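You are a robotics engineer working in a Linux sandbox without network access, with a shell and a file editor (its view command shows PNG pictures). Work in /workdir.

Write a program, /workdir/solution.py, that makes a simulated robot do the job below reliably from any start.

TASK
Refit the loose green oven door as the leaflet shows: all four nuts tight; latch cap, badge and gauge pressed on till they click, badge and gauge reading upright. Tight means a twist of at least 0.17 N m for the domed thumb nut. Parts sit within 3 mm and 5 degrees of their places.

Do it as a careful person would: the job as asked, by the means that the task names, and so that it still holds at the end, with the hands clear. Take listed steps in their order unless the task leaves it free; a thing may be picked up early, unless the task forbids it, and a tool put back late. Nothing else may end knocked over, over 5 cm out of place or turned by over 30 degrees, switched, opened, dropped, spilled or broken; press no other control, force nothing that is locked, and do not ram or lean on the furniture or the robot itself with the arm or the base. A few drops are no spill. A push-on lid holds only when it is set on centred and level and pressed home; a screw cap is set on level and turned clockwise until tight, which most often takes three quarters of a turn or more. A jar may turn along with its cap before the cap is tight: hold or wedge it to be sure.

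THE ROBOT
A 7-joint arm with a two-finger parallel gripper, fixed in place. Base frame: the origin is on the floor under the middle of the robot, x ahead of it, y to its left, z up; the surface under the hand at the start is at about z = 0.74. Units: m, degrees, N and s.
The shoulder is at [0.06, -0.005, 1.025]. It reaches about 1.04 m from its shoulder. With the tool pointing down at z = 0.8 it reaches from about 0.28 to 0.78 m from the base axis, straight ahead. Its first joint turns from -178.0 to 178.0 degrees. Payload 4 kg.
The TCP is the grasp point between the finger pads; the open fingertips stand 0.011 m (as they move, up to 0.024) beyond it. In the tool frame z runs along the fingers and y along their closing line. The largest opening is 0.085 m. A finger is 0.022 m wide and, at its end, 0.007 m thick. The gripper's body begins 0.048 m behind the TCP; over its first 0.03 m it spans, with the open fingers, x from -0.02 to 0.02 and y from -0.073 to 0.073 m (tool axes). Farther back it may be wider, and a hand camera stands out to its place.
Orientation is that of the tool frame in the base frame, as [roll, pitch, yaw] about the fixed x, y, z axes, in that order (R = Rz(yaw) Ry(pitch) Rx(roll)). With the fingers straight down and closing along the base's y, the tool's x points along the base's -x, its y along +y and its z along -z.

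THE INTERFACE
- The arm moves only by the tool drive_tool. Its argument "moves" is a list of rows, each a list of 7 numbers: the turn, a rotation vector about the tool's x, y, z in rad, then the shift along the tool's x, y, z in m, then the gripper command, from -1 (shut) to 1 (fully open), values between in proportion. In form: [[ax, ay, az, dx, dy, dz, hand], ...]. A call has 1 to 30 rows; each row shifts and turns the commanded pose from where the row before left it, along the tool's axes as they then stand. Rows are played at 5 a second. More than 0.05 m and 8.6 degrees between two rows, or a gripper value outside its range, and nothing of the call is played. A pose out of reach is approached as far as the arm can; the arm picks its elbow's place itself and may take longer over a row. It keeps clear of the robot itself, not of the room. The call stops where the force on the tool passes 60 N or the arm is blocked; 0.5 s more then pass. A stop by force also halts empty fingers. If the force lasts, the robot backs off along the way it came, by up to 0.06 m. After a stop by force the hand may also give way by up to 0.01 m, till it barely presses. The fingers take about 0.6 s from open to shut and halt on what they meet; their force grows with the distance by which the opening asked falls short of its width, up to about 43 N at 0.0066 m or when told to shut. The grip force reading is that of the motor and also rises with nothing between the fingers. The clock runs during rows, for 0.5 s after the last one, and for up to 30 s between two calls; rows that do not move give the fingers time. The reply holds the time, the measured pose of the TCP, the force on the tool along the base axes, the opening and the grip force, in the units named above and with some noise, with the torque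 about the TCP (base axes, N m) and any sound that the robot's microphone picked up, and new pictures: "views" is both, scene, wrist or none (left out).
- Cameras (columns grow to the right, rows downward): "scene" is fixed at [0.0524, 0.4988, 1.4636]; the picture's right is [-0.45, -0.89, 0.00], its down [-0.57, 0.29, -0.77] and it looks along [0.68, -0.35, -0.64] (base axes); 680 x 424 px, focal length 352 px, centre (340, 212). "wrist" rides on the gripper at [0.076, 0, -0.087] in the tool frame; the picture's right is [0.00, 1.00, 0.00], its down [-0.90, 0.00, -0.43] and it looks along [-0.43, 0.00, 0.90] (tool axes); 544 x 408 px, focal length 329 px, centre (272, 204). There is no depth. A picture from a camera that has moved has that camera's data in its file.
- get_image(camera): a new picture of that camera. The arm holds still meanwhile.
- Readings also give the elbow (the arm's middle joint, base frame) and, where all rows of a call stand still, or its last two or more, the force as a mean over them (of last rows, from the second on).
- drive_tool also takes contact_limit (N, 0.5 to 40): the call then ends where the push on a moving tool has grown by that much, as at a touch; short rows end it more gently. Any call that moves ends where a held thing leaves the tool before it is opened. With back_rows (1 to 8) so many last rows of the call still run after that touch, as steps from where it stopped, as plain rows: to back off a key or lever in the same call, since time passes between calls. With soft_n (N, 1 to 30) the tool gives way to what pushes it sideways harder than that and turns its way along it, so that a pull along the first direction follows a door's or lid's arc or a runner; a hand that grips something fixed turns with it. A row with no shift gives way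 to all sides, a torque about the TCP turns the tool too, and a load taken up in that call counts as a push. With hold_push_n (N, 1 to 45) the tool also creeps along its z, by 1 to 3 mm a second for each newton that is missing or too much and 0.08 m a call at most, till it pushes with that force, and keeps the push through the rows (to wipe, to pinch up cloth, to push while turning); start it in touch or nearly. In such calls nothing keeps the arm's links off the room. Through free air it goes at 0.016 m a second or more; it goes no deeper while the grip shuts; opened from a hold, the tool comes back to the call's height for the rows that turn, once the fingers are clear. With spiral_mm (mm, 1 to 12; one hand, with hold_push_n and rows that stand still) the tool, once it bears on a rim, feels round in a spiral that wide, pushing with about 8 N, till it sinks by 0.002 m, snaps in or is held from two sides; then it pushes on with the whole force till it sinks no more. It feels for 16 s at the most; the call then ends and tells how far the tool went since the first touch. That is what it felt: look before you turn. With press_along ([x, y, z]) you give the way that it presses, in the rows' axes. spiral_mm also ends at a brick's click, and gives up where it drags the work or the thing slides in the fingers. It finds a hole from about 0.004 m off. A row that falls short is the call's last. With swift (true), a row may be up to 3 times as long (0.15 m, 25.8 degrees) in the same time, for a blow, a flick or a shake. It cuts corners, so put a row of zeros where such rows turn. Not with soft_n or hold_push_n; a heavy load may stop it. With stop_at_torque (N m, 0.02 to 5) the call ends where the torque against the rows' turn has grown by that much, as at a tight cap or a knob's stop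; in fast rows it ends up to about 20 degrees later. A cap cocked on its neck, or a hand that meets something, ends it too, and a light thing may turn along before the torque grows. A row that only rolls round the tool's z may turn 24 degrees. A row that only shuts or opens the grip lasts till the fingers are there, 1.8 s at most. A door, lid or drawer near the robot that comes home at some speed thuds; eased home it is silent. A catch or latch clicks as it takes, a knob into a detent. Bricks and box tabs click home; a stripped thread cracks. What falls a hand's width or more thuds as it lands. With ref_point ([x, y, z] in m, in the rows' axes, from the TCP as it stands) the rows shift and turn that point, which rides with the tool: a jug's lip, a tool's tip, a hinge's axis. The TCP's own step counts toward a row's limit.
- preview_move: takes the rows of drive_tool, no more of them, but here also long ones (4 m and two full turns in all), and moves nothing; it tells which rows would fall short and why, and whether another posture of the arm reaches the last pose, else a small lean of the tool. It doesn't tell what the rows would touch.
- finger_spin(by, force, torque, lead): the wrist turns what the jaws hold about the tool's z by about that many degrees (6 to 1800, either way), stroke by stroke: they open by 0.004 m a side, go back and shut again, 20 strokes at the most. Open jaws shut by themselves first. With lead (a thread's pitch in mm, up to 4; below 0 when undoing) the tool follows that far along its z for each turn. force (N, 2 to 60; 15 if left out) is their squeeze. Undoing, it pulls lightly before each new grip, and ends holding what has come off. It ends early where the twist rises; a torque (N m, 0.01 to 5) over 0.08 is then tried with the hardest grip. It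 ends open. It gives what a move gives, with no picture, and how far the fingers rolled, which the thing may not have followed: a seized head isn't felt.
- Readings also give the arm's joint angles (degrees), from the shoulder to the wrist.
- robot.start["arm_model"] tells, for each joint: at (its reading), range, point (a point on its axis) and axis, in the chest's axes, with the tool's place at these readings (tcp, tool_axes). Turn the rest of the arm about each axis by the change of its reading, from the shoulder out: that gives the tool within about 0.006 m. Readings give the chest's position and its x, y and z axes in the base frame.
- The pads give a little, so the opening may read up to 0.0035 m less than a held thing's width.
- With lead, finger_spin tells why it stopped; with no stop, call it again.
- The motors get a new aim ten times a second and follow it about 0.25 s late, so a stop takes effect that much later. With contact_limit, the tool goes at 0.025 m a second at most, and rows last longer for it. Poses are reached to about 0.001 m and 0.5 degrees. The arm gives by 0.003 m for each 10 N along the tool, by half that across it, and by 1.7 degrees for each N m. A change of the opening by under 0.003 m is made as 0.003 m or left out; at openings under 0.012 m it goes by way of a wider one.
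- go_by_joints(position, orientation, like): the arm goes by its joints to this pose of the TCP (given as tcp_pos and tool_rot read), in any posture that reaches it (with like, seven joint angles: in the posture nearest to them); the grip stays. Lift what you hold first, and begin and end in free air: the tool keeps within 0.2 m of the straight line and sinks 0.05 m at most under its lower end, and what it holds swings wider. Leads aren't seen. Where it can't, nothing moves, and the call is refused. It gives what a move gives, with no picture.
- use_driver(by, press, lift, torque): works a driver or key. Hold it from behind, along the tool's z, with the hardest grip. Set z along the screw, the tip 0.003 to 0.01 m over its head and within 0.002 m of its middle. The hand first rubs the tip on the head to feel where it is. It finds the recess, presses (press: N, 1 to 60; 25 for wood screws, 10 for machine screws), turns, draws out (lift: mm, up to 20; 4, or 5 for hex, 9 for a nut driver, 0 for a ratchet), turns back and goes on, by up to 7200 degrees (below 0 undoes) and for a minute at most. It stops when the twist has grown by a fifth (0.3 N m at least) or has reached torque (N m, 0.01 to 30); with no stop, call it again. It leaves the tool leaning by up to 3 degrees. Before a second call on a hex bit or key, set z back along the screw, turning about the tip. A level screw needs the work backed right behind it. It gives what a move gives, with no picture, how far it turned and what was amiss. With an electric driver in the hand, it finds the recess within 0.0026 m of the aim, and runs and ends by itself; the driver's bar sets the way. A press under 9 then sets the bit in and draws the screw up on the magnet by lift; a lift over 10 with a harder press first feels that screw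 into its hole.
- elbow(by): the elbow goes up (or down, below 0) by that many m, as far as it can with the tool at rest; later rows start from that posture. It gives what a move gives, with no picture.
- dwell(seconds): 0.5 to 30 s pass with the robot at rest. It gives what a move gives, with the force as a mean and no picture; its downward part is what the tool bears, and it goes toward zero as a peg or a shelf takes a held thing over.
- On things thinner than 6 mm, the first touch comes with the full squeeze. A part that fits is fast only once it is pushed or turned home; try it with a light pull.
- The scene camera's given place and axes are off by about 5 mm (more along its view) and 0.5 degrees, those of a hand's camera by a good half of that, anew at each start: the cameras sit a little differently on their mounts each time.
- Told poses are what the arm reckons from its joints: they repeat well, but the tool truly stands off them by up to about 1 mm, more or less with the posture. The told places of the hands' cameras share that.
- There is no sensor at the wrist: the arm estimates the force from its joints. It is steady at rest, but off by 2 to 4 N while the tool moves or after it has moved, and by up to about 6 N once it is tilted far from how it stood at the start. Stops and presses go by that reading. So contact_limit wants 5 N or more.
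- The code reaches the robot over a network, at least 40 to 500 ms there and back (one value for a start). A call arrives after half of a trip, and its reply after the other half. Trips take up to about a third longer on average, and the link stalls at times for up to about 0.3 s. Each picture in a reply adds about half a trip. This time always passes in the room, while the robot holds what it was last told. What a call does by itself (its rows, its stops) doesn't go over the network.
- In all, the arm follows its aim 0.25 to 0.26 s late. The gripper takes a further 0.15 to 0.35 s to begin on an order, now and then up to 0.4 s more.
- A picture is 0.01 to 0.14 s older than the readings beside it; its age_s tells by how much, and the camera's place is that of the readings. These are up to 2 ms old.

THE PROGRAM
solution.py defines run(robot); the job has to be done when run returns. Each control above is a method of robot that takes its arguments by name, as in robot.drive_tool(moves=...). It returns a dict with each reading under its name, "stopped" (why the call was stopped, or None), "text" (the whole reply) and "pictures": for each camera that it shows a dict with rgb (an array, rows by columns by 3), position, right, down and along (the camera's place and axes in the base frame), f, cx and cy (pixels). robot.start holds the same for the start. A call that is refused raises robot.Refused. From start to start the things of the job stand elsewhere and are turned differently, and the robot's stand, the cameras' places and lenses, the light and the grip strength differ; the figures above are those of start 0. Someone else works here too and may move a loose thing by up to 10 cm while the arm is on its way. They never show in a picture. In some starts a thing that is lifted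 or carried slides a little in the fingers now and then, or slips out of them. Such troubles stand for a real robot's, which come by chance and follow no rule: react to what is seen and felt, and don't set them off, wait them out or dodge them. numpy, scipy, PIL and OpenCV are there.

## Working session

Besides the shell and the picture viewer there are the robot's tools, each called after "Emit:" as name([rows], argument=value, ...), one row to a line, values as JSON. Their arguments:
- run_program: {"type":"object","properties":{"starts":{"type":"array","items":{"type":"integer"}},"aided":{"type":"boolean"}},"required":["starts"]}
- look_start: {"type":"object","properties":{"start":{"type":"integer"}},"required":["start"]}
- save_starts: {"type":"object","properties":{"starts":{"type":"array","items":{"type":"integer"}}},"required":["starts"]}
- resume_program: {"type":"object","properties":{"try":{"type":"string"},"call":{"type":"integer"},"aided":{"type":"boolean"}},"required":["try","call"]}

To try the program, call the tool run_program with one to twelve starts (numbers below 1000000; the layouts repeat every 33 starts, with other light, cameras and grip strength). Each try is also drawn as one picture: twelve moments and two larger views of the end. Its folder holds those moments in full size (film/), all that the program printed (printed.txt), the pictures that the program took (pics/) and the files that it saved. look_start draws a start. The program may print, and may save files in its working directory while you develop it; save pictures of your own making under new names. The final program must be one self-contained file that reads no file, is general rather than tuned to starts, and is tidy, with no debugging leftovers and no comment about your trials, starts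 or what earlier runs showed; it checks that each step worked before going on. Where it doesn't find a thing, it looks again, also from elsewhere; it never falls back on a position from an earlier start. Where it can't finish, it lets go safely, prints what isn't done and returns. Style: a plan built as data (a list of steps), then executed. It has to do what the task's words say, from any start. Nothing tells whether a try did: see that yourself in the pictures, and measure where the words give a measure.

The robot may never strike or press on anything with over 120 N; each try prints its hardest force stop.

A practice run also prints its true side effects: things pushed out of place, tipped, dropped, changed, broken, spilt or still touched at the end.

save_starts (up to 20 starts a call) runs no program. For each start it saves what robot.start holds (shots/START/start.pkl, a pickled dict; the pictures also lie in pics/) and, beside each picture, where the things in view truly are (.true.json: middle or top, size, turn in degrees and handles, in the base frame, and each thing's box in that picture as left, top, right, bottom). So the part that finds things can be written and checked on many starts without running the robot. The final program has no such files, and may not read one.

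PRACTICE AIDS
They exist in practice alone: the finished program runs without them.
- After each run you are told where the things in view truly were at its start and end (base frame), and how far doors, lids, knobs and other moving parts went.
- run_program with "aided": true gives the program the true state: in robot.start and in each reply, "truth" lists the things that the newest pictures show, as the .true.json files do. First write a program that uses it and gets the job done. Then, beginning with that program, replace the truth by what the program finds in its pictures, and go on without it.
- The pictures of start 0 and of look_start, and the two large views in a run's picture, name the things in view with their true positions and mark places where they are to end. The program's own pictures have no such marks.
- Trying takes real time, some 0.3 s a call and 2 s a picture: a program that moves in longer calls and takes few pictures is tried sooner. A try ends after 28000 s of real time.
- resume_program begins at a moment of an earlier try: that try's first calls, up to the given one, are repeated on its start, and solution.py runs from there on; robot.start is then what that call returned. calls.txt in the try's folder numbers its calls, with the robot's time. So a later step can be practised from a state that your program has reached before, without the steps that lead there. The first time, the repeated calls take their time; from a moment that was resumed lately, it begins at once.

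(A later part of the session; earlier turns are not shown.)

```bash
cd /workdir/dev/src; cat f_grips.py; sed -n 1,330p g_job.py
```

```text
# ---------------------------------------------------------------- grips

@dataclass
class Hold:
    """A place to take a part by (mm)."""
    x: float                    # along the part
    width: float
    low: float                  # the fingertips over the part's underside
    cost: float = 0.0
    round: bool = False
    fits: bool = True           # good for fitting the part, not only for moving it
    turn: tuple = None          # of a fallen part, in degrees about its axes, from which it comes to rest upright
    becomes: Kind = None        # or comes to rest this way, to be turned once more
    knob: float = 0.0           # how far to the part's left a knob is taken, with the fingers closing along the part

    @property
    def spot(self):
        return pose((self.x * MM, self.knob * MM, 0), 90 * bool(self.knob))


HOLDS = {
    STRAP: [Hold(-4, 22.4, 2), Hold(-16, 22.4, 2, 4), Hold(8, 22.4, 2, 4), Hold(24, 22.4, 2, 4, fits=False),
            Hold(-30, 22.4, 2, 15, fits=False)],
    LATCH: [Hold(38, 13.5, 1.5), Hold(28, 13.5, 1.5, 4), Hold(-20, 13.5, 1.5, 6, fits=False),
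            Hold(4.2, 15.4, 18, 6, round=True, fits=False)],
    HANDLE: [Hold(x, 19.2, 2, abs(x) / 3, fits=abs(x) < 20) for x in (0, -15, 15, -35, 35)],
    BADGE: [Hold(x, 28, 2, abs(x) / 2, fits=abs(x) < 20) for x in (0, -8, 8, -28, 28)],
    NUT: [Hold(0, 24.2, 2, round=True)],
    BUSH: [Hold(0, 21.4, 1.5, round=True)],
    CAP: [Hold(0, 22, 2.5, round=True)],
    PILLAR: [Hold(0, 19.4, 8, round=True)],
    GAUGE: [Hold(0, 44, 7, round=True)],
    LID: [],
    STRAP_ON_LEFT: [Hold(x, 11.3, 17, abs(x) / 4, turn=(50, 0, 0)) for x in (5, -15, 25)],
    STRAP_ON_RIGHT: [Hold(x, 11.3, 17, abs(x) / 4, turn=(-50, 0, 0)) for x in (5, -15, 25)],
    **{kind: [Hold(4.2, 15.4, 1.5, turn=(85 * side, 0, 0), knob=24 * side),
              *[Hold(x, 8, 5, 85, fits=False) for x in (-25, 32)]]
       for kind, side in ((LATCH_ON_LEFT, 1), (LATCH_ON_RIGHT, -1))},
    HANDLE_ON_EDGE: [Hold(x, 10.5, 10, abs(x) / 4, turn=(roll, 0, 0)) for x in (0, -25, 25) for roll in (-50, 50)],
    BADGE_ON_EDGE: [Hold(x, 9.7, 18, abs(x) / 4, turn=(-50, 0, 0)) for x in (0, -20, 20)],
    BADGE_INVERTED: [Hold(36 * end, 28, 1.5, turn=(0, -105 * end, 0)) for end in (1, -1)],
    PILLAR_ON_SIDE: [Hold(3 * end, 19.4, 1.5, turn=(0, -85 * end, 0)) for end in (1, -1)],
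    BUSH_ON_SIDE: [Hold(3 * end, 21.4, 1.5, turn=(0, -75 * end, 0)) for end in (1, -1)],
    NUT_ON_SIDE: [Hold(-1, 24.2, 2, turn=(0, -80, 0))],
    CAP_ON_SIDE: [Hold(0, 22, 2, turn=(0, -80, 0))],
    GAUGE_ON_SIDE: [Hold(0, 44, 12, turn=(0, -65, 0))],
    GAUGE_INVERTED: [Hold(0, 44, 3, round=True, turn=(0, pitch, 0), becomes=GAUGE_ON_SIDE) for pitch in (-90, 90)],
    NUT_INVERTED: [Hold(0, 24.2, 7, round=True, turn=(0, pitch, 0), becomes=NUT_ON_SIDE) for pitch in (-90, 90)],
    CAP_INVERTED: [Hold(0, 22, 5, round=True, turn=(0, pitch, 0), becomes=CAP_ON_SIDE) for pitch in (-90, 90)]}
KINDS = list(HOLDS)

# Places where the shut fingertips can bear on a long part to slide it.
TOPS = {kind: [Hold(x, 0, top, abs(x) / 10, round=True, fits=False) for x in xs] for kind, top, xs in (
    (STRAP, 11.3, (-36, -4, 28)), (LATCH, 8, (-45, -25, 30)), (HANDLE, 10.5, (-30, 0, 30)), (BADGE, 9.7, (-30, 0, 30)))}

# What stands about (mm): the leaflet in its own frame; the model kitchen's walls and units and the room's wall.
LEAFLET_FOOT = (-216, 216, -6, 260)
LEAFLET_SHEET = np.vstack([lattice((-213, 213), (v, v), (2 * v + 8,) * 2, 14) for v in range(-4, 135, 5)]) * MM
NEIGHBOURS = [(406, 560, 132, 151, 204), (436, 560, 88, 104, 140), (441, 560, 73, 160, 27), (474, 540, -180, -35, 76),
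              (-480, 480, 372, 372, 430)]
DOOR_FACE = lattice(DOOR_BOX[:2], DOOR_BOX[2:], (DOOR_TOP, DOOR_TOP), 4.5) * MM
SURROUNDINGS = np.vstack([lattice(box[:2], box[2:4], (5, box[4]), 19) for box in NEIGHBOURS]) * MM


def hand_boxes(width, opening):
    """Boxes (mm: x from, x to, half of y, z from, z to) round the fingers, the hand, its camera and the wrist."""
    y, tip = opening / 2 / MM, finger_tip(width) / MM
    return np.array([(-11, 11, y + 7.5, tip - 38, tip), (-11, 11, y + 14.4, tip - 40, tip - 6),
                     (-13, 13, y + 20, tip - 50, tip - 34), (-20, 20, y + 28, -70, tip - 42),
                     (-38, 38, max(y + 31, 62), -100, -62), (0, 95, 48, -120, -72), (-50, 50, 50, -360, -95)])


def lowest(tool, width):
    """The height of the hand's lowest corner as it lets go of a part that wide, less a margin behind the fingers."""
    boxes, (x, y, z, height) = hand_boxes(width, width + RELEASE) * MM, tool[2]
    corners = (boxes[:, :2] * x).min(1) - boxes[:, 2] * abs(y) + (boxes[:, 3:] * z).min(1)
    return height + min(corners[:4].min(), corners[4:].min() - 14 * MM)


def clearance(tool, width, opening, points, load=()):
    """The least distance (mm) from the points to the hand and to a load's box."""
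    boxes = np.vstack([hand_boxes(width, opening), *load])
    x, y, z = apply(inv(tool), points[norm(points[:, :2] - tool[:2, 3], axis=1) < 0.27]).T[..., None] / MM
    beyond = np.array([np.maximum(boxes[:, 0] - x, x - boxes[:, 1]), abs(y) - boxes[:, 2],
                       np.maximum(boxes[:, 3] - z, z - boxes[:, 4])])
    return (norm(beyond.clip(0), axis=0) + beyond.max(0).clip(None, 0)).min(initial=100.0)


@dataclass
class Grip:
    tool: np.ndarray
    opening: float
    hold: Hold
    fits: bool                  # the part can go from this grip straight onto its seat
    swing: float = 0.0          # a first shut, then this turn and a second shut, bring a domed part to the middle
    laid: np.ndarray = None     # how the tool stands when a fallen part has been turned
    room: float = 0.0           # mm between the hand and the nearest obstacle
    hover: float = 0.04         # the height over the grip at which the open hand is clear of everything

    @property
    def ajar(self):
        return (self.hold.width + 11) * MM

    def squared(self, part):
        """The part's pose once the fingers have shut on it."""
        level = pose(self.tool[:3, 3], tilt_and_yaw(self.tool)[1])
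        spot = inv(level) @ part.pose @ self.hold.spot
        yaw = heading(spot) if self.hold.round else 180 * round(heading(spot) / 180)
        return level @ pose(spot[:3, 3] * (1, 0, 1), yaw) @ inv(self.hold.spot)


def grips(part, holds, seat):
    """All the grips on a lying part that are in reach, each with its cost."""
    stances = [(lean, 0) for lean in (0, *range(-45 if part.kind.fallen else -35, -5, 5), *range(10, 46, 5))]
    stances += [] if part.kind.length else [(0, -6), (0, 6)]
    for hold in holds:
        spot = part.pose @ hold.spot
        turns = [(yaw, 0) for yaw in range(0, 360, 15)] if hold.round else [
            (heading(spot) + end + skew, skew) for end in (0, 180) for skew in range(-20, 21, 10)]
        for (yaw, skew), (lean, aside), higher in itertools.product(turns, stances, (0, 3)):
            tilt, laid = np.radians(lean), None
            low = hold.low + higher + (11 - 9 * abs(np.sin(2 * tilt))) * abs(np.sin(tilt))
            tool = (downward(apply(spot, (0, 0, low * MM)), yaw, lean)
                    @ pose(((aside + 9 * np.sin(2 * tilt)) * MM, 0, -finger_tip(hold.width * MM))))
            if not reachable(tool):
                continue
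            fits = hold.fits and not (lean or aside or skew or higher or hold.turn)
            cost = hold.cost + abs(lean) / 2 + abs(aside) + abs(skew) + 3 * higher + strain(tool)
            if hold.turn:
                axes = pose(yaw=yaw if hold.round else heading(part.pose) + skew)
                turn = axes @ screw(turn=np.radians(hold.turn)) @ inv(axes)
                fall = (underside(part.kind.shape, turn @ part.pose) - lowest(turn @ tool, hold.width * MM)) / MM
                laid = turn @ tool if fall < 12 else None
                cost += 90 if laid is None else 2 * max(fall, 0) + 15 * norm(tilt_and_yaw(laid)[0]) ** 2
            if fits and part.kind.turns_matter:
                seated = seat @ inv(part.pose) @ tool
                fits, cost = reachable(seated), cost + min(strain(seated), 30)
            span = (hold.width + 22 * abs(np.sin(np.radians(skew)))) / np.cos(np.radians(skew))
            if fits and part.kind.domed:
                fits, swing = False, 90 * np.sign(winding(tool) or 1)
                yield cost, Grip(tool, (span + 20) * MM, hold, True, swing)
            for margin, extra in ((18, 0), (11, 8), (6, 20)):
                yield cost + extra + 30 * (not fits), Grip(tool, min((span + margin) * MM, OPEN), hold, fits, laid=laid)


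def plan_grip(part, holds, seat, obstacles, failed):
    """The best grip on a lying part: upright and square if it can be, clear of obstacles, unlike those that failed."""
    obstacles = obstacles[(norm(obstacles[:, :2] - part.pose[:2, 3], axis=1) < 0.25)
                          & (obstacles[:, 2] > part.pose[2, 3] + 3 * MM)]
    tall, least, best = obstacles[obstacles[:, 2] > TABLE + 0.1], np.inf, None
    for cost, grip in sorted(grips(part, holds, seat), key=lambda option: option[0]):
        if cost >= least:
            break
        width = grip.hold.width * MM
        room = min(clearance(grip.tool @ pose(yaw=yaw), width, grip.ajar if yaw else grip.opening, obstacles)
                   for yaw in set(np.linspace(0, grip.swing, 7)))
        if room > -6 and grip.tool[2, 2] > -0.99:
            room = min(room, *[clearance(raised(grip.tool, up * MM), width, grip.opening, obstacles)
                               for up in (12, 24, 36, 50)])
        if room <= -6:
            continue
        headroom = min(clearance(within_reach(raised(grip.tool, up)), OPEN, OPEN, tall) for up in (0, 0.04, 0.1))
        cost += max(14 - room, 0) + 15 * max(2.5 - room, 0) + 3 * max(15 - headroom, 0)
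        cost += 40 * sum(close(grip.tool, tool, 10, 17) for tool in failed)
        if headroom > 2 and cost < least:
            least, best, grip.room = cost, grip, room
    while best and best.hover < 0.1 and clearance(raised(best.tool, best.hover), OPEN, OPEN, obstacles) < 6:
        best.hover += 0.015
    return best


def plan_slide(part, obstacles, free):
    """The shift that takes a lying part into the open and within easy reach."""
    height = obstacles[:, 2] - part.pose[2, 3]
    tree, spine = cKDTree(obstacles[(3 * MM < height) & (height < 60 * MM), :2]), part.spine()

    def worth(shift):
        gaps = [tree.query((spine + shift * t)[:, :2])[0].min() / MM - part.kind.width / 2
                for t in np.linspace(0, 1, 13)]
        radius = norm((part.pose[:3, 3] + shift - SHOULDER)[:2]) / MM
        barred = min(gaps) < min(gaps[0] - 1, 9) or not free(spine + shift).all()
        return min(gaps[-1], 35) - max(radius - 700, 360 - radius, 0) / 2 - norm(shift) / MM / 20 - 1000 * barred

    return max(np.vstack([circle(r * MM, 0, n=24) for r in (20, 40, 70, 100, 130)]), key=worth)
# ---------------------------------------------------------------- the plan

@dataclass(eq=False)
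class Step:
    what: str
    kind: Kind
    seat: tuple                 # of the part's underside, in mm along, up and over the door
    rise: float                 # mm over its seat at which the part meets its pins
    rest: float                 # mm over its seat under which it is on them
    finish: str = 'set'         # 'set', 'screw' or 'press'


PLAN = [
    Step('upper hinge strap', STRAP, (154.3, 75, 34), 20, 5.5),
    Step('lower hinge strap', STRAP, (154.3, -75, 34), 20, 5.5),
    Step('nut on the upper strap', NUT, (135, 75, 45), 10, 9, 'screw'),
    Step('nut on the lower strap', NUT, (135, -75, 45), 10, 9, 'screw'),
    Step('latch bush', BUSH, (-95, -60, 34), 24, 6),
    Step('latch bar', LATCH, (-147.2, -60, 42), 16, 6),
    Step('latch cap', CAP, (-95, -60, 50), 8, 6, 'press'),
    Step('outer pillar', PILLAR, (-172, 25, 34), 46, 6),
    Step('inner pillar', PILLAR, (-72, 25, 34), 46, 6),
    Step('handle bar', HANDLE, (-120.8, 25, 60), 20, 6),
    Step('outer nut on the handle', NUT, (-172, 25, 71), 9, 8.2, 'screw'),
    Step('inner nut on the handle', NUT, (-72, 25, 71), 9, 8.2, 'screw'),
    Step('heat gauge', GAUGE, (25, 70, 34), 5, 4.4, 'press'),
    Step('name badge', BADGE, (25, -85, 34), 5.5, 4.8, 'press')]

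# Where the hand's camera looks (mm along and up the door), how it is turned and leant, and from how far.
TOUR = [(0, -90, 0, 18, 400), (-300, 170, 45, 18, 340), (-320, 30, 80, 18, 350), (-270, -110, 110, 18, 340),
        (-100, -40, 110, 15, 240), (-60, -110, 40, 15, 250), (70, 20, -30, 15, 240), (100, -100, -110, 15, 240),
        (270, -110, -110, 18, 340), (320, 30, -80, 18, 350), (300, 170, -45, 18, 340)]
WORKPLACE = (-480, 480, -235, 350)
TIGHT = 0.25                    # N m
THREAD = 1200                   # degrees that a nut takes at the least before it can be tight
ATTEMPTS, SURVEYS = 8, 5        # for each step
GIVE = 0.3 * MM                 # of the arm along the tool, for each newton
CLOSE = [(14, 7), (8, 4), (5, 2.2), (4, 1.4), (3, 1.0)]
SHOWS, READS = 0.27, 0.45       # the matches from which a part counts as seen, and its print as read


# ---------------------------------------------------------------- the job

class Job:
    def __init__(self, robot):
        self.robot, self.arm = robot, Arm(robot)
        self.mount, self.twists = np.eye(4), itertools.cycle((1.0, 0.88, 0.76))
        self.door = self.bench = self.leaflet = None        # the bench is where the door lay at first
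        self.loose, self.hunches, self.doubted, self.bad_grips = [], [], [], []
        self.fitted, self.unsure = [], []                   # steps; unsure ones have clicked but do not look right
        self.held = self.grip = self.in_hand = self.lost_at = None
        self.tumbled = set()                                # kinds that may lie fallen over, or on the door
        self.screwed, self.surveys = {step: 0.0 for step in PLAN}, 0

    # ---- what is where

    def seat_of(self, step, door=None):
        return (self.door if door is None else door) @ pose(np.array(step.seat) * MM)

    def parts(self):
        return self.loose + [Part(step.kind, self.seat_of(step)) for step in self.fitted]

    def low_obstacles(self, but):
        return np.vstack([apply(self.door, DOOR_FACE), skin(DOOR[1:], self.door),
                          *[skin(part.kind.shape, part.pose) for part in self.parts() if part is not but]])

    def tall_obstacles(self):
        if self.leaflet is None:
            return np.zeros((0, 3))
        return np.vstack([apply(self.leaflet, LEAFLET_SHEET), apply(self.bench, SURROUNDINGS)])

    def obstacles(self, but):
        return np.vstack([self.low_obstacles(but), self.tall_obstacles()])

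    def blockers(self, T, reach=0.12):
        """The shapes and poses of the other parts near that pose."""
        return [(part.kind.shape, part.pose) for part in self.parts()
                if part is not self.held and MM < norm(part.pose[:3, 3] - T[:3, 3]) < reach]

    def over_door(self, points, margin=0.0):
        return within(self.door, DOOR_BOX + np.multiply(margin, (-1, 1, -1, 1)), points)

    def over_table(self, points):
        return ~np.any([self.over_door(points), within(self.leaflet, LEAFLET_FOOT, points),
                        ~within(self.bench, WORKPLACE, points),
                        *[within(self.bench, np.add(box[:4], (-8, 8, -8, 8)), points) for box in NEIGHBOURS]], axis=0)

    def vacant(self, frame, box):
        """The mm cells of the box, on the table's level or the door's, where a part may lie unknown."""
        floor, taken = grid(frame, box, 1.0, 0), [(part.spine(), part.kind.width + 16) for part in self.parts()]
        if frame[2, 3] < TABLE + 10 * MM:
            free = self.over_table(floor).astype(np.uint8)
        else:
            free = self.over_door(floor).astype(np.uint8)
            taken += [(apply(self.door, [piece.points.mean(0)]), 24) for piece in DOOR[1:]]
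        for spine, width in taken:
            ends = (apply(inv(frame), spine[[0, -1]])[:, :2] / MM - box[::2]).round().astype(int).tolist()
            cv2.line(free, *ends, 0, int(width))
        return free

    def doubts(self, part):
        """How often such a part was looked or reached for there in vain; as one lying otherwise counts half."""
        return sum(((other.kind is part.kind) + (other.kind.upright is part.kind.upright)) / 2
                   for other in self.doubted if part.overlaps(other))

    # ---- getting about

    def way_to(self, goal, level):
        """Poses that lead to goal, with the TCP no lower than level between its ends, clear of what stands tall."""
        arm, tall, load, best = self.arm, self.tall_obstacles(), [], (-np.inf, None)
        if self.held:
            points = skin(self.held.kind.shape, self.in_hand) / MM
            load = [(points[:, 0].min(), points[:, 0].max(), abs(points[:, 1]).max(), -10, points[:, 2].max() + 12)]

        def room(poses):
            return min(clearance(T, arm.opening, max(arm.opening, arm.width), tall, load) for T in poses)

        enough = min(room([arm.aim, goal]) - 2, 25)
        for up, front in itertools.product((0, 0.05, 0.1), (0.4, 0.1, 0.02)):
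            ends = [raised(T, max(level + up - T[2, 3], 0)) for T in (arm.aim, goal)]
            drawn = [pose(-self.bench[:3, 1] * max(apply(inv(self.bench), T[:3, 3])[1] - front, 0)) @ T for T in ends]
            way = [within_reach(T) for T in (ends[0], *drawn, ends[1])] + [goal]
            best = max(best, (room(arm.route(way, 0.025)), way), key=lambda option: option[0])
            if best[0] >= enough:
                break
        return best[1]

    def way_with_part(self, goal):
        """As way_to, but only as high as the held part and the hand need to clear what lies under their way."""
        points, level, ends = self.low_obstacles(self.held), TABLE, (self.arm.aim, goal)
        hang = max(T[2, 3] - min(underside(self.held.kind.shape, T @ self.in_hand), lowest(T, self.arm.width))
                   for T in ends)
        reach = 0.7 * self.held.kind.length + 45 + 100 * max(norm(tilt_and_yaw(T)[0]) for T in ends)
        for _ in range(3):
            way = self.way_to(goal, level + 14 * MM + hang)
            track = np.vstack([np.linspace(a[:2, 3], b[:2, 3], 25) for a, b in zip([self.arm.aim] + way, way)])
            level = points[cKDTree(track).query(points[:, :2])[0] < reach * MM, 2].max(initial=level)
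        return way

    def travel(self, goal, level=None, **options):
        """Goes to goal no lower than level or, with none given, carries the held part there."""
        arm = self.arm
        for _ in range(2):
            if arm.cramped or arm.flipped() and not self.held:
                arm.straighten()
            if not self.held:
                arm.lift_elbow()
            arm.go(*(self.way_with_part(goal) if level is None else self.way_to(goal, level)), **options)
            if self.held or not arm.flipped():
                return

    def look(self, goal, level=None):
        self.travel(goal, level, rest=1, views='wrist')
        return View(self.arm.reply['pictures']['wrist'], self.mount, self.arm.at, self.arm.width)

    # ---- finding the door and the parts

    def find_door(self):
        """A first guess from the fixed camera; the arm moves aside if it is in the way."""
        picture = self.robot.start['pictures']['scene']
        for aside in (50, -50, 0):
            self.bench, match = spot_door([View(picture)], (0.35, 0.05), 850, 8)
            if match > 0.55:
                self.arm.unwind(bearing(downward(self.bench[:3, 3], 0)))
                return
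            self.arm.unwind(aside)
            picture = self.robot.get_image(camera='scene')['pictures']['scene']
        raise Trouble('the door is not to be seen')

    def tour(self):
        """Looks the workplace over and fixes the door; the first time also the camera's mount and the leaflet."""
        arm = self.arm
        for _ in range(3):
            arm.opening, views, twist = arm.opening if self.held else OPEN, [], next(self.twists)
            for u, v, yaw, lean, distance in TOUR:
                target = apply(self.bench, (u * MM, v * MM, 0.02))
                goal = vantage(target, heading(self.bench) + 90 + yaw * twist, lean, distance * MM)
                views.append(self.look(goal, TABLE if views else TABLE + 0.2))
            door, mount, match = calibrate(views, spot_door(views, self.bench[:3, 3], 400, 4)[0])
            if match > 0.25:
                if self.door is None:
                    self.bench, self.mount, self.leaflet = door, mount, spot_leaflet(views, door)
                self.door = door
                return views
        raise Trouble('the door does not show clearly')

    def sighted(self, kinds, views, box):
        """Places in the box where such parts seem to lie: on the table or, if they have tumbled, on the door."""
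        tumbled, found = [kind for kind in kinds if kind.upright in self.tumbled], []
        plain = [kind for kind in kinds if not kind.fallen and kind not in tumbled]
        for level, these in ((0, plain + tumbled), (DOOR_TOP, tumbled)):
            frame = raised(self.bench, level * MM)
            if these:
                found += sightings(these, views, frame, box, self.vacant(frame, box), [(DOOR[:1], self.door)])
        return [part for part in found
                if part.on_door or not self.over_door(part.spine(), part.kind.width / 2 - 6).any()]

    def unlikeliness(self, part):
        outlying = not within(self.bench, np.add(WORKPLACE, (35, -35, 0, -35)), part.pose[:3, 3])
        return 0.2 * self.doubts(part) + 0.1 * part.kind.fallen + 0.15 * outlying - part.score

    def find(self, wanted, views, box, strict, known=()):
        """Adds the likeliest place for each wanted kind to the loose parts, faint kinds last; returns the others."""
        others = []
        for faint in (False, True):
            kinds = [kind for kind in KINDS if kind.upright in wanted and (kind.upright in (NUT, LID)) == faint]
            found = self.sighted(kinds, views, box) + [part for part in known if part.kind in kinds]
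            for part in sorted(found, key=self.unlikeliness):
                part.tumbled = part.kind.upright in self.tumbled
                least = {NUT: 0.5, LID: 0.85}.get(part.kind, 0.58 if part.tumbled else 0.7)
                least += strict * (0.17 + 0.2 * self.doubts(part))
                if part.score <= least or any(map(part.overlaps, self.loose)):
                    continue
                if part.kind.upright in wanted:
                    self.loose.append(part)
                    wanted.remove(part.kind.upright)
                else:
                    others.append(part)
        return others

    def survey(self, missing=None):
        """Finds the parts that are still to be fitted, and a few more places where a missing kind might lie."""
        views, wanted = self.tour(), [step.kind for step in PLAN if step not in self.fitted]
        known = [part for part in self.loose if not part.on_door]
        self.loose, self.hunches = [part for part in self.loose if part.on_door], []
        for part in self.loose:
            if part.kind.upright in wanted:
                wanted.remove(part.kind.upright)
        for part in self.find([*wanted, LID, LID], views, WORKPLACE, strict=False, known=known):
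            if part.kind.upright is missing and not any(map(part.overlaps, self.loose + self.hunches)):
                self.hunches = (self.hunches + [part])[:3]

    def search_near(self, kind, place):
        """Looks from three sides for a part that has left that place."""
        u, v, _ = apply(inv(self.bench), place) / MM
        target = apply(self.bench, np.array([np.clip(u, -400, 340), np.clip(v, -170, 190), 10]) * MM)
        facing = bearing(downward(target, 0))
        self.arm.opening = OPEN
        views = [self.look(vantage(target, facing + yaw, 14, 0.33), TABLE + 0.2) for yaw in (-60, 0, 60)]
        box = tuple(np.clip(np.round([u - 190, u + 190, v - 190, v + 190]),
                            np.repeat(WORKPLACE[::2], 2), np.repeat(WORKPLACE[1::2], 2)))
        self.find([kind], views, box, strict=True)

    def recognise(self, part, views, kinds, yaws):
        """Corrects a lying part's pose and kind by close views; returns how well it shows there (1 is enough)."""
        blockers, options = [(DOOR[:1], self.door), *self.blockers(part.pose)], []

        def merit(one):
            return (one.score + 0.5 * min(hollowness(one.kind.shape, one.pose, views), 0.3)
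                    - 0.02 * one.kind.fallen - 0.1 * self.doubts(one))

        def likeliest(kind, starts):
            fits = [fit(outline(kind, T), T, views, CLOSE, blockers=blockers) for T in starts]
            return max((Part(kind, *found) for found in fits), key=merit)

        for kind in kinds:
            starts = [part.pose @ pose(yaw=yaw) for yaw in (yaws if kind.length else [0])]
            if kind.upright is NUT:
                starts += [part.pose @ pose(shift) for shift in circle(5 * MM, 0, n=5)]
            one = likeliest(kind, starts)
            if kind.length > 50:                            # its sides match at any shift along them
                shifts = [pose((x * MM, 0, 0), yaw) for x in range(-60, 61, 10) for yaw in yaws]
                other = likeliest(kind, one.pose @ np.array(shifts))
                one = other if merit(other) > merit(one) + 0.05 else one
            if kind in PRINTED:
                one.pose, legible = max((read_print(kind, one.pose, view) for view in views), key=lambda read: read[1])
                one.score = legible if legible > READS else 0.1 * one.score
            options.append(one)
        best = max(options, key=merit)
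        part.kind, part.pose = best.kind, best.pose
        return best.score / (SHOWS * (0.65 if part.kind.upright is NUT else 1) * 0.8 ** min(self.doubts(part), 2))

    def look_round(self, part):
        """Close views of a part from all sides that the hand can get to."""
        middle, obstacles, views = apply(part.pose, (0, 0, 10 * MM)), self.obstacles(part), []
        for yaw in bearing(downward(middle, 0)) + np.array([-120, -40, 40, 120]):
            for distance, lean, more in itertools.product((0.19, 0.25, 0.33), (-8, 8), (0, -25, 25)):
                T = vantage(middle, yaw + more, lean, distance)
                if strain(T) < 15 and clearance(T, OPEN, OPEN, obstacles) > 15:
                    views.append(self.look(T, TABLE + 0.135))
                    break
        return views

    def examine(self, part):
        """Finds out which way up a part lies; tells whether it shows there."""
        views, kinds = self.look_round(part), [kind for kind in KINDS if kind.upright is part.kind.upright]
        yaws = range(0, 360, 180 if part.kind.upright.length else 30)
        return bool(views) and self.recognise(part, views, kinds, yaws) > 0.75

    # ---- taking a part and putting it down

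    def take(self, step):
        """Finds a part for the step and gets it into a grip from which it can be fitted."""
        for _ in range(16):
            if self.lost_at is not None:
                place, self.lost_at = self.lost_at, None
                self.search_near(step.kind, place)
            parts = [part for part in self.loose if part.kind.upright is step.kind]
            missing = len(parts) < sum(other.kind is step.kind and other not in self.fitted for other in PLAN)
            if self.hunches and not parts:
                self.loose.append(self.hunches.pop(0))
                continue
            if missing and self.surveys < (2 if parts else SURVEYS):
                if self.surveys:
                    self.tumbled.add(step.kind)
                self.surveys += 1
                self.survey(step.kind)
                continue
            if not parts:
                break
            part = max(parts, key=lambda part: (part.tumbled, part.on_door, part.score - 0.2 * self.doubts(part)))
            grip = self.line_up(part, step)
            if not grip:
                self.doubted.append(part)
                self.lose(part, part.pose[:3, 3])
            elif not grip.hold.width:
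                self.slide(part, grip)
            elif self.grasp(part, grip):
                if grip.fits:
                    return
                self.put_down()
        raise Trouble(f'no {step.kind.name} is to be had')

    def lose(self, part, place):
        self.loose.remove(part)
        self.lost_at = place

    def choose_grip(self, part, step):
        """A grip on the part or, where none suits a long part, a place to bear on it."""
        setting = self.seat_of(step), self.obstacles(part), self.bad_grips
```

```bash
cd /workdir/dev/src; sed -n 331,700p g_job.py
```

```text
        for _ in range(5):
            grip = plan_grip(part, HOLDS[part.kind], *setting)
            if part.kind in TOPS and (not grip or grip.room < 1.5 or len(self.bad_grips) % 3 == 2):
                grip = plan_grip(part, TOPS[part.kind], *setting) or grip
            leaning = grip and grip.tool[2, 2] > -0.97
            if not leaning or self.arm.can_follow(self.way_to(grip.tool, grip.tool[2, 3] + 0.1)):
                break
            self.bad_grips.append(grip.tool)
        return grip

    def line_up(self, part, step):
        """Chooses a grip and brings the hand over it, with close looks; None where the part is not there."""
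        self.arm.opening = OPEN
        if part.tumbled and not self.examine(part):
            return None
        for first in (True, False, False, False):
            grip, before = self.choose_grip(part, step), part.pose
            if not grip:
                return None
            level = TABLE + 0.135 if first else grip.tool[2, 3] + 0.1
            if part.kind.fallen or part.kind.domed and (part.on_door or part.tumbled):
                self.travel(within_reach(raised(grip.tool, grip.hover)), level)
                return grip
            view = self.look(within_reach(raised(grip.tool, 0.1 if first else grip.hover)), level)
            if self.recognise(part, [view], [part.kind], (0, 180) if part.kind is HANDLE else (0,)) < 1:
                return None
            turn = wrap(2 * heading(part.pose @ inv(before))) / 2 * (not grip.hold.round)
            if not first and norm(part.pose[:3, 3] - before[:3, 3]) < 8 * MM and abs(turn) < 10:
                grip.tool = pose(part.pose[:3, 3], turn) @ pose(-before[:3, 3]) @ grip.tool
                return grip

    def slide(self, part, grip):
        """Bears lightly on the part with the shut fingertips and draws it into the open."""
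        arm = self.arm
        shift = plan_slide(part, self.obstacles(part), self.over_door if part.on_door else self.over_table)
        self.bad_grips.append(grip.tool)
        arm.opening = 0
        arm.go(raised(grip.tool, 0.025), rest=4)
        arm.feel(raised(grip.tool, -5 * MM), 3 * MM, 5)
        bearing_on = pose((0, 0, min(grip.tool[2, 3] - 1.5 * MM - arm.at[2, 3], 0))) @ arm.at
        arm.note(arm.play(arm.route([bearing_on, within_reach(pose(shift) @ bearing_on)], 8 * MM)))
        arm.go(within_reach(raised(arm.aim, 0.04)), step=0.02, rest=1)
        part.pose = pose(shift) @ part.pose
        self.lose(part, part.pose[:3, 3])

    def grasp(self, part, grip):
        """Goes down round the part and shuts the fingers; tells whether they have it."""
        arm, over = self.arm, within_reach(raised(grip.tool, grip.hover))
        self.bad_grips.append(grip.tool)
        arm.opening = grip.opening
        arm.go(over, rest=3)
        arm.play(arm.route([raised(grip.tool, 0.035), grip.tool], 6 * MM) + [grip.tool], contact_limit=10)
        if arm.at[2, 3] - grip.tool[2, 3] > 2.5 * MM:
            arm.go(over)
            self.suspect(part)
            if len(self.bad_grips) % 3 == 0:
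                self.lose(part, part.pose[:3, 3])
            return False
        self.shut_on(part, grip)
        if grip.swing and self.holding():
            arm.set_fingers(grip.ajar)
            arm.go(grip.tool @ pose(yaw=grip.swing), rest=1)
            self.shut_on(part, grip)
        if not self.holding():
            self.suspect(part)
            self.doubted.append(part)
            self.lose(part, part.pose[:3, 3])
            self.let_go()
            return False
        self.bad_grips.clear()
        return True

    def suspect(self, part):
        """Notes that the part may lie otherwise than was thought."""
        part.tumbled = True
        self.tumbled.add(part.kind.upright)

    def shut_on(self, part, grip):
        grip.tool = self.arm.at
        part.pose = grip.squared(part)
        self.arm.set_fingers(0)
        self.held, self.grip, self.in_hand = part, grip, inv(self.arm.at) @ part.pose

    def holding(self):
        return self.held is not None and abs(self.arm.width / MM - self.grip.hold.width) < 2.2

    def ease_off(self):
        arm, push = self.arm, self.arm.reply['force'][2] - 3
        if push > 2:
            arm.note(arm.play([raised(arm.aim, push * GIVE)] * 6))

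    def let_go(self):
        """Takes the push off, opens the fingers a little and draws them back and up."""
        arm = self.arm
        self.ease_off()
        arm.set_fingers(min(arm.width + RELEASE, OPEN))
        self.held, back = None, arm.aim @ pose((0, 0, -0.02))
        arm.go(back, within_reach(raised(back, 0.02)), step=0.02, rest=1)

    def resting_places(self, part, obstacles):
        """Free spots for a part: on the door or, where it has to be looked at again, far from things on the table."""
        spots = apply(self.door, np.array([(u, v, DOOR_TOP) for u in (30, 60, 0) for v in (-18, -35)]) * MM)
        if not part.tumbled:
            return spots
        table = grid(self.bench, np.add(WORKPLACE, (90, -90, 70, -90)), 25, 0).reshape(-1, 3)
        table = table[self.over_table(table)]
        gap, radius = cKDTree(obstacles[:, :2]).query(table[:, :2])[0], norm((table - SHOULDER)[:, :2], axis=1)
        way = norm(table - self.arm.at[:3, 3], axis=1)
        worth = np.minimum(gap, 0.1) - np.maximum(abs(radius - 0.52) - 0.1, 0) - way / 20
        return np.vstack([table[np.argsort(-worth)[:24:2]], spots])

    def put_down(self):
        """Lays the held part where the hand can take it from straight above; a fallen one is turned up on the way."""
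        arm, part, grip = self.arm, self.held, self.grip
        obstacles, stance = self.obstacles(part), grip.tool if grip.laid is None else grip.laid
        middle, points = (0, 0, part.kind.height / 2 * MM), skin(part.kind.shape, self.in_hand)
        foot = np.r_[apply(stance @ self.in_hand, middle)[:2],
                     min(underside(part.kind.shape, stance @ self.in_hand), lowest(stance, arm.width))]
        options = []
        for spot in self.resting_places(part, obstacles):
            near = obstacles[(obstacles[:, 2] > spot[2] + 3 * MM) & (norm(obstacles - spot, axis=1) < 0.45)]
            tree = cKDTree(near[near[:, 2] < TABLE + 0.1, :2])
            for yaw in range(0, 360, 20):
                tool = pose(spot, yaw) @ pose(-foot) @ stance
                if reachable(tool):
                    room = min(clearance(tool, arm.width, arm.width + RELEASE, near),
                               tree.query(apply(tool, points)[:, :2])[0].min() / MM - 12)
                    cost = strain(tool) + max(22 - room, 0) + 15 * max(4 - room, 0) + 30 * (spot[2] > TABLE + 10 * MM)
                    options.append((cost, yaw, tool, spot[2]))
        if not options:
            raise Trouble('there is no place to lay the part down')
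        options.sort(key=lambda option: option[0])
        for _ in range(8):
            _, yaw, tool, ground = options[0]
            if arm.can_follow(self.way_with_part(raised(tool, 12 * MM))):
                break
            options.sort(key=lambda option: option[1] == yaw)
        self.travel(raised(tool, 12 * MM))
        arm.feel(raised(tool, -1.5 * MM), 3 * MM, 6)
        T = arm.at @ self.in_hand
        yaw = heading(T @ screw(turn=(0, np.pi / 2, 0)) if grip.laid is not None and grip.hold.becomes else T)
        if grip.laid is not None:
            part.kind = grip.hold.becomes or part.kind.upright
        part.pose = pose((*apply(T, middle)[:2], ground), yaw)
        self.let_go()

    # ---- fitting a part

    def check_grip(self, view):
        """Measures where the part is in the fingers: it may have slid along them, or down."""
        kind, T, options = self.held.kind, view.tool @ self.in_hand, []
        square = pose(yaw=0 if kind.length else tilt_and_yaw(view.tool)[1] - heading(T))
        for sunk in (0, 3):
            fits = [fit(kind.shape, T @ square @ pose((slide * MM, 0, -sunk * MM)), [view], CLOSE[1:],
                        np.array([2, 200, 2000, FIXED, FIXED, 1])) for slide in (0, -5, 5, -10, 10)]
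            found, match = max(fits, key=lambda one: one[1] - 5 * norm(one[0][:2, 3] - T[:2, 3]))
            found = found @ inv(square) if match > SHOWS else T
            found, legible = read_print(kind, found, view) if kind in PRINTED else (found, 1.0)
            options.append((match + legible - 0.035 * sunk, legible, found))
        _, legible, found = max(options, key=lambda option: option[0])
        if legible < READS:
            raise Trouble('its print does not show between the fingers')
        self.in_hand = inv(view.tool) @ found
        self.in_hand[1, 3] = 0.0                            # the fingers keep it in their middle

    def sight_door(self, view):
        """The door's pose as the arm reckons it in this posture; None if it is not where it was."""
        blockers = self.blockers(view.tool, 0.3) + [(self.held.kind.shape, view.tool @ self.in_hand)]
        door, match = fit(DOOR, self.door, [view], CLOSE[2:], np.array([25, 25, FIXED, FIXED, FIXED, 8]), blockers)
        return door if match > 0.17 else None

    def seated_tool(self, step, door):
        """The upright tool pose that has the held part on its seat."""
        seat = self.seat_of(step, door)
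        yaw = tilt_and_yaw(seat @ inv(self.in_hand))[1] if step.kind.turns_matter else bearing(downward(seat[:3, 3], 0))
        tool = downward((0, 0, 0), yaw)
        return pose(seat[:3, 3] - (tool @ self.in_hand)[:3, 3]) @ tool

    def set_on(self, step):
        """Brings the held part over its pins and down onto them."""
        arm, hover, door, toured = self.arm, (step.rise + 9) * MM, self.door, False

        def gap():
            return (arm.at[2, 3] - tool[2, 3]) / MM

        for _ in range(3):
            view = self.look(raised(self.seated_tool(step, door), hover))
            if not self.holding():
                raise Trouble('the part has slipped')
            if not step.kind.domed:
                self.check_grip(view)
            door = self.sight_door(view)
            if door is None and not toured:
                self.tour()
                door, toured = self.door, True
                continue
            door = self.door if door is None else door
            tool = self.seated_tool(step, door)
            arm.go(raised(tool, hover - 4 * MM), rest=1)
            arm.clicked = False
            arm.feel(raised(tool, -2 * MM), 3 * MM, 6)
            if gap() > 1.5:
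                arm.bear(10, 4)
            if gap() > step.rest - 1.5 and not arm.clicked:
                arm.bear(10, 3, spiral_mm=4)
            aside = norm(arm.at[:2, 3] - tool[:2, 3]) / MM
            if arm.clicked or self.holding() and gap() < step.rest and aside < 6:
                self.loose.remove(self.held)
                self.fitted.append(step)
                if step.kind is NUT and aside > 2:
                    self.let_go()
                return
            self.ease_off()
            arm.go(raised(arm.aim, hover - gap() * MM))
            if step.kind.domed:
                break
        raise Trouble('it does not go onto its pins')

    def screw_down(self, step):
        """Turns the nut until, at the end of its thread, the twist tells that it is tight."""
        arm, middle = self.arm, apply(self.seat_of(step), (0, 0, 7 * MM + finger_tip(NUT.width * MM)))
        if not self.held:
            tool = downward(middle, bearing(downward(middle, 0)))
            arm.opening = (NUT.width + 14) * MM
            self.travel(raised(tool, 0.03), tool[2, 3] + 0.04, rest=3)
            arm.feel(tool, 5 * MM, 8)
        self.held = None
        for _ in range(4):
            reply = arm.note(self.robot.finger_spin(by=1800, force=15, torque=TIGHT, lead=1.0))
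            arm.opening, stopped = arm.width, reply['stopped'] or ''
            self.screwed[step] += abs(reply.get('fingers rolled', 0))
            if 'twist' in stopped and self.screwed[step] > THREAD:
                return
            if arm.width < (NUT.width - 5) * MM:
                break
        if 'twist' not in stopped:
            self.unfit(step)
        raise Trouble('the nut does not run down and get tight')

    def press_home(self, step):
        """Pushes harder and harder till the part clicks: in the grip first, then with the shut fingertips."""
        arm = self.arm
        for push in (14, 22, 30):
            if self.held and not arm.clicked:
                arm.bear(push, 5)
        if self.held:
            self.press_on()
            self.let_go()
        if arm.clicked:
            return
        top = apply(self.seat_of(step), (0, 0, step.kind.height * MM + finger_tip(0)))
        tool = downward(top, tilt_and_yaw(arm.aim)[1])
        self.inspect(step)
        self.travel(raised(tool, 0.015), tool[2, 3] + 0.03)
        arm.set_fingers(0)
        arm.feel(raised(tool, -2 * MM), 3 * MM, 6)
        for push in (30, 38, 45):
            if not arm.clicked and arm.at[2, 3] > top[2] - 3.5 * MM:
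                arm.bear(push, 6)
        for _ in range(4):
            if not arm.clicked and 35 < arm.reply['force'][2] < 53:
                arm.note(arm.play([raised(arm.aim, -3 * GIVE)] * 3))
        if not arm.clicked:
            self.unfit(step)
            raise Trouble('it does not click')
        self.press_on()
        self.let_go()
        if not arm.clicked:
            raise Trouble('it has sprung out again')

    def press_on(self):
        """After a click, pushes a little harder still, so that the part is right home."""
        push = self.arm.reply['force'][2] + 6
        if self.arm.clicked and push < 45:
            self.arm.bear(max(push, 14), 4)

    def inspect(self, step):
        """Makes sure that a part with edges shows on its seat, with its print upright."""
        seat, kind = self.seat_of(step), step.kind
        if kind.domed:
            return
        self.arm.opening = OPEN
        for first in (True, False):
            views = ([self.look(within_reach(raised(self.arm.aim, 0.04)), TABLE)] if first
                     else self.look_round(Part(kind, seat)))
            T, match = fit(kind.shape, seat, views, CLOSE[1:], blockers=self.blockers(seat))
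            reads = [read_print(kind, T, view) for view in views] if kind in PRINTED else [(T, 1.0)]
            T, legible = max(reads, key=lambda read: read[1], default=(T, 0.0))
            off = inv(seat) @ T
            if match > 0.8 * SHOWS and legible > READS and norm(off[:3, 3]) < 3 * MM and abs(heading(off)) < 5:
                return
        if not self.arm.clicked:
            self.unfit(step, T)
            raise Trouble('it does not show on its seat')
        self.unsure.append(step)

    def unfit(self, step, T=None):
        """Counts the step's part as loose again."""
        self.fitted.remove(step)
        self.screwed[step] = 0.0
        self.loose.append(Part(step.kind, self.seat_of(step) if T is None else T))
        self.suspect(self.loose[-1])

    def carry_out(self, step):
        self.surveys, self.hunches = 0, []
        for attempt in range(ATTEMPTS):
            try:
                if attempt:
                    self.free_hand()
                if step not in self.fitted:
                    self.take(step)
                    self.set_on(step)
                if step.finish == 'screw':
                    self.screw_down(step)
                if step.finish == 'press':
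                    self.press_home(step)
                else:
                    self.let_go()
                self.inspect(step)
                return
            except (Trouble, self.robot.Refused) as trouble:
                print(f'{step.what}: {trouble}')
        raise Trouble(f'gave up on the {step.what}')

    def free_hand(self):
        """After a mishap: lays down what is still held, and draws the hand up."""
        if self.held in self.loose:
            self.suspect(self.held)
            if self.holding():
                return self.put_down()
            self.lose(self.held, (self.arm.at @ self.in_hand)[:3, 3])
        if self.held or self.arm.at[2, 3] < TABLE + 0.12 and not self.arm.cramped:
            self.let_go()

    def withdraw(self):
        self.free_hand()
        if self.arm.cramped:
            self.arm.straighten()
        self.arm.opening = OPEN
        self.arm.go(within_reach(raised(self.arm.aim, max(TABLE + 0.24 - self.arm.aim[2, 3], 0))))


def run(robot):
    job, todo = Job(robot), list(PLAN)
    try:
        job.find_door()
        job.survey()
        while todo:
            job.carry_out(todo[0])
            todo.pop(0)
    except (Trouble, robot.Refused) as trouble:
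        print('Stopped:', trouble)
    try:
        job.withdraw()
    except (Trouble, robot.Refused) as trouble:
        print('The hand could not be drawn clear:', trouble)
    for step in job.unsure:
        print(f'The {step.what} has clicked, but does not show upright on its seat.')
    if todo:
        print('Not done:', ', '.join(step.what for step in todo))
    elif not job.unsure:
        print('The door is refitted.')
```

```bash
cd /workdir/dev/src; sed -n '701,$p' g_job.py
```

```text
(no output)
```

```bash
cd /workdir/dev; sed -i 's/np.add(WORKPLACE, (35, -35, 0, -35))/np.add(WORKPLACE, (35, -35, 25, -35))/' src/g_job.py; grep -n "35, -35, 25" src/g_job.py; ./build.sh dev "[]"; cd /workdir/tmp; (time timeout 500 python ../dev/mock.py 3) 2>&1 | tail -25; cd ../dev; ./build.sh final; cp -r src ../tmp/src_v20; md5sum ../solution.py; for s in 1000 1001 1002 1003 1004 1005 1006 1007 1008 1009 1010 1011; do echo -n "$s:$((s%33)) "; done
```

```text
199:        outlying = not within(self.bench, np.add(WORKPLACE, (35, -35, 25, -35)), part.pose[:3, 3])
1819 ../solution.py
The door is refitted.

real	0m7.944s
user	0m8.039s
sys	0m0.108s
1755 ../solution.py
a32ca4b2d1554dee4a41c9d6c8df7df1  ../solution.py
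1000:10 1001:11 1002:12 1003:13 1004:14 1005:15 1006:16 1007:17 1008:18 1009:19 1010:20 1011:21 
```

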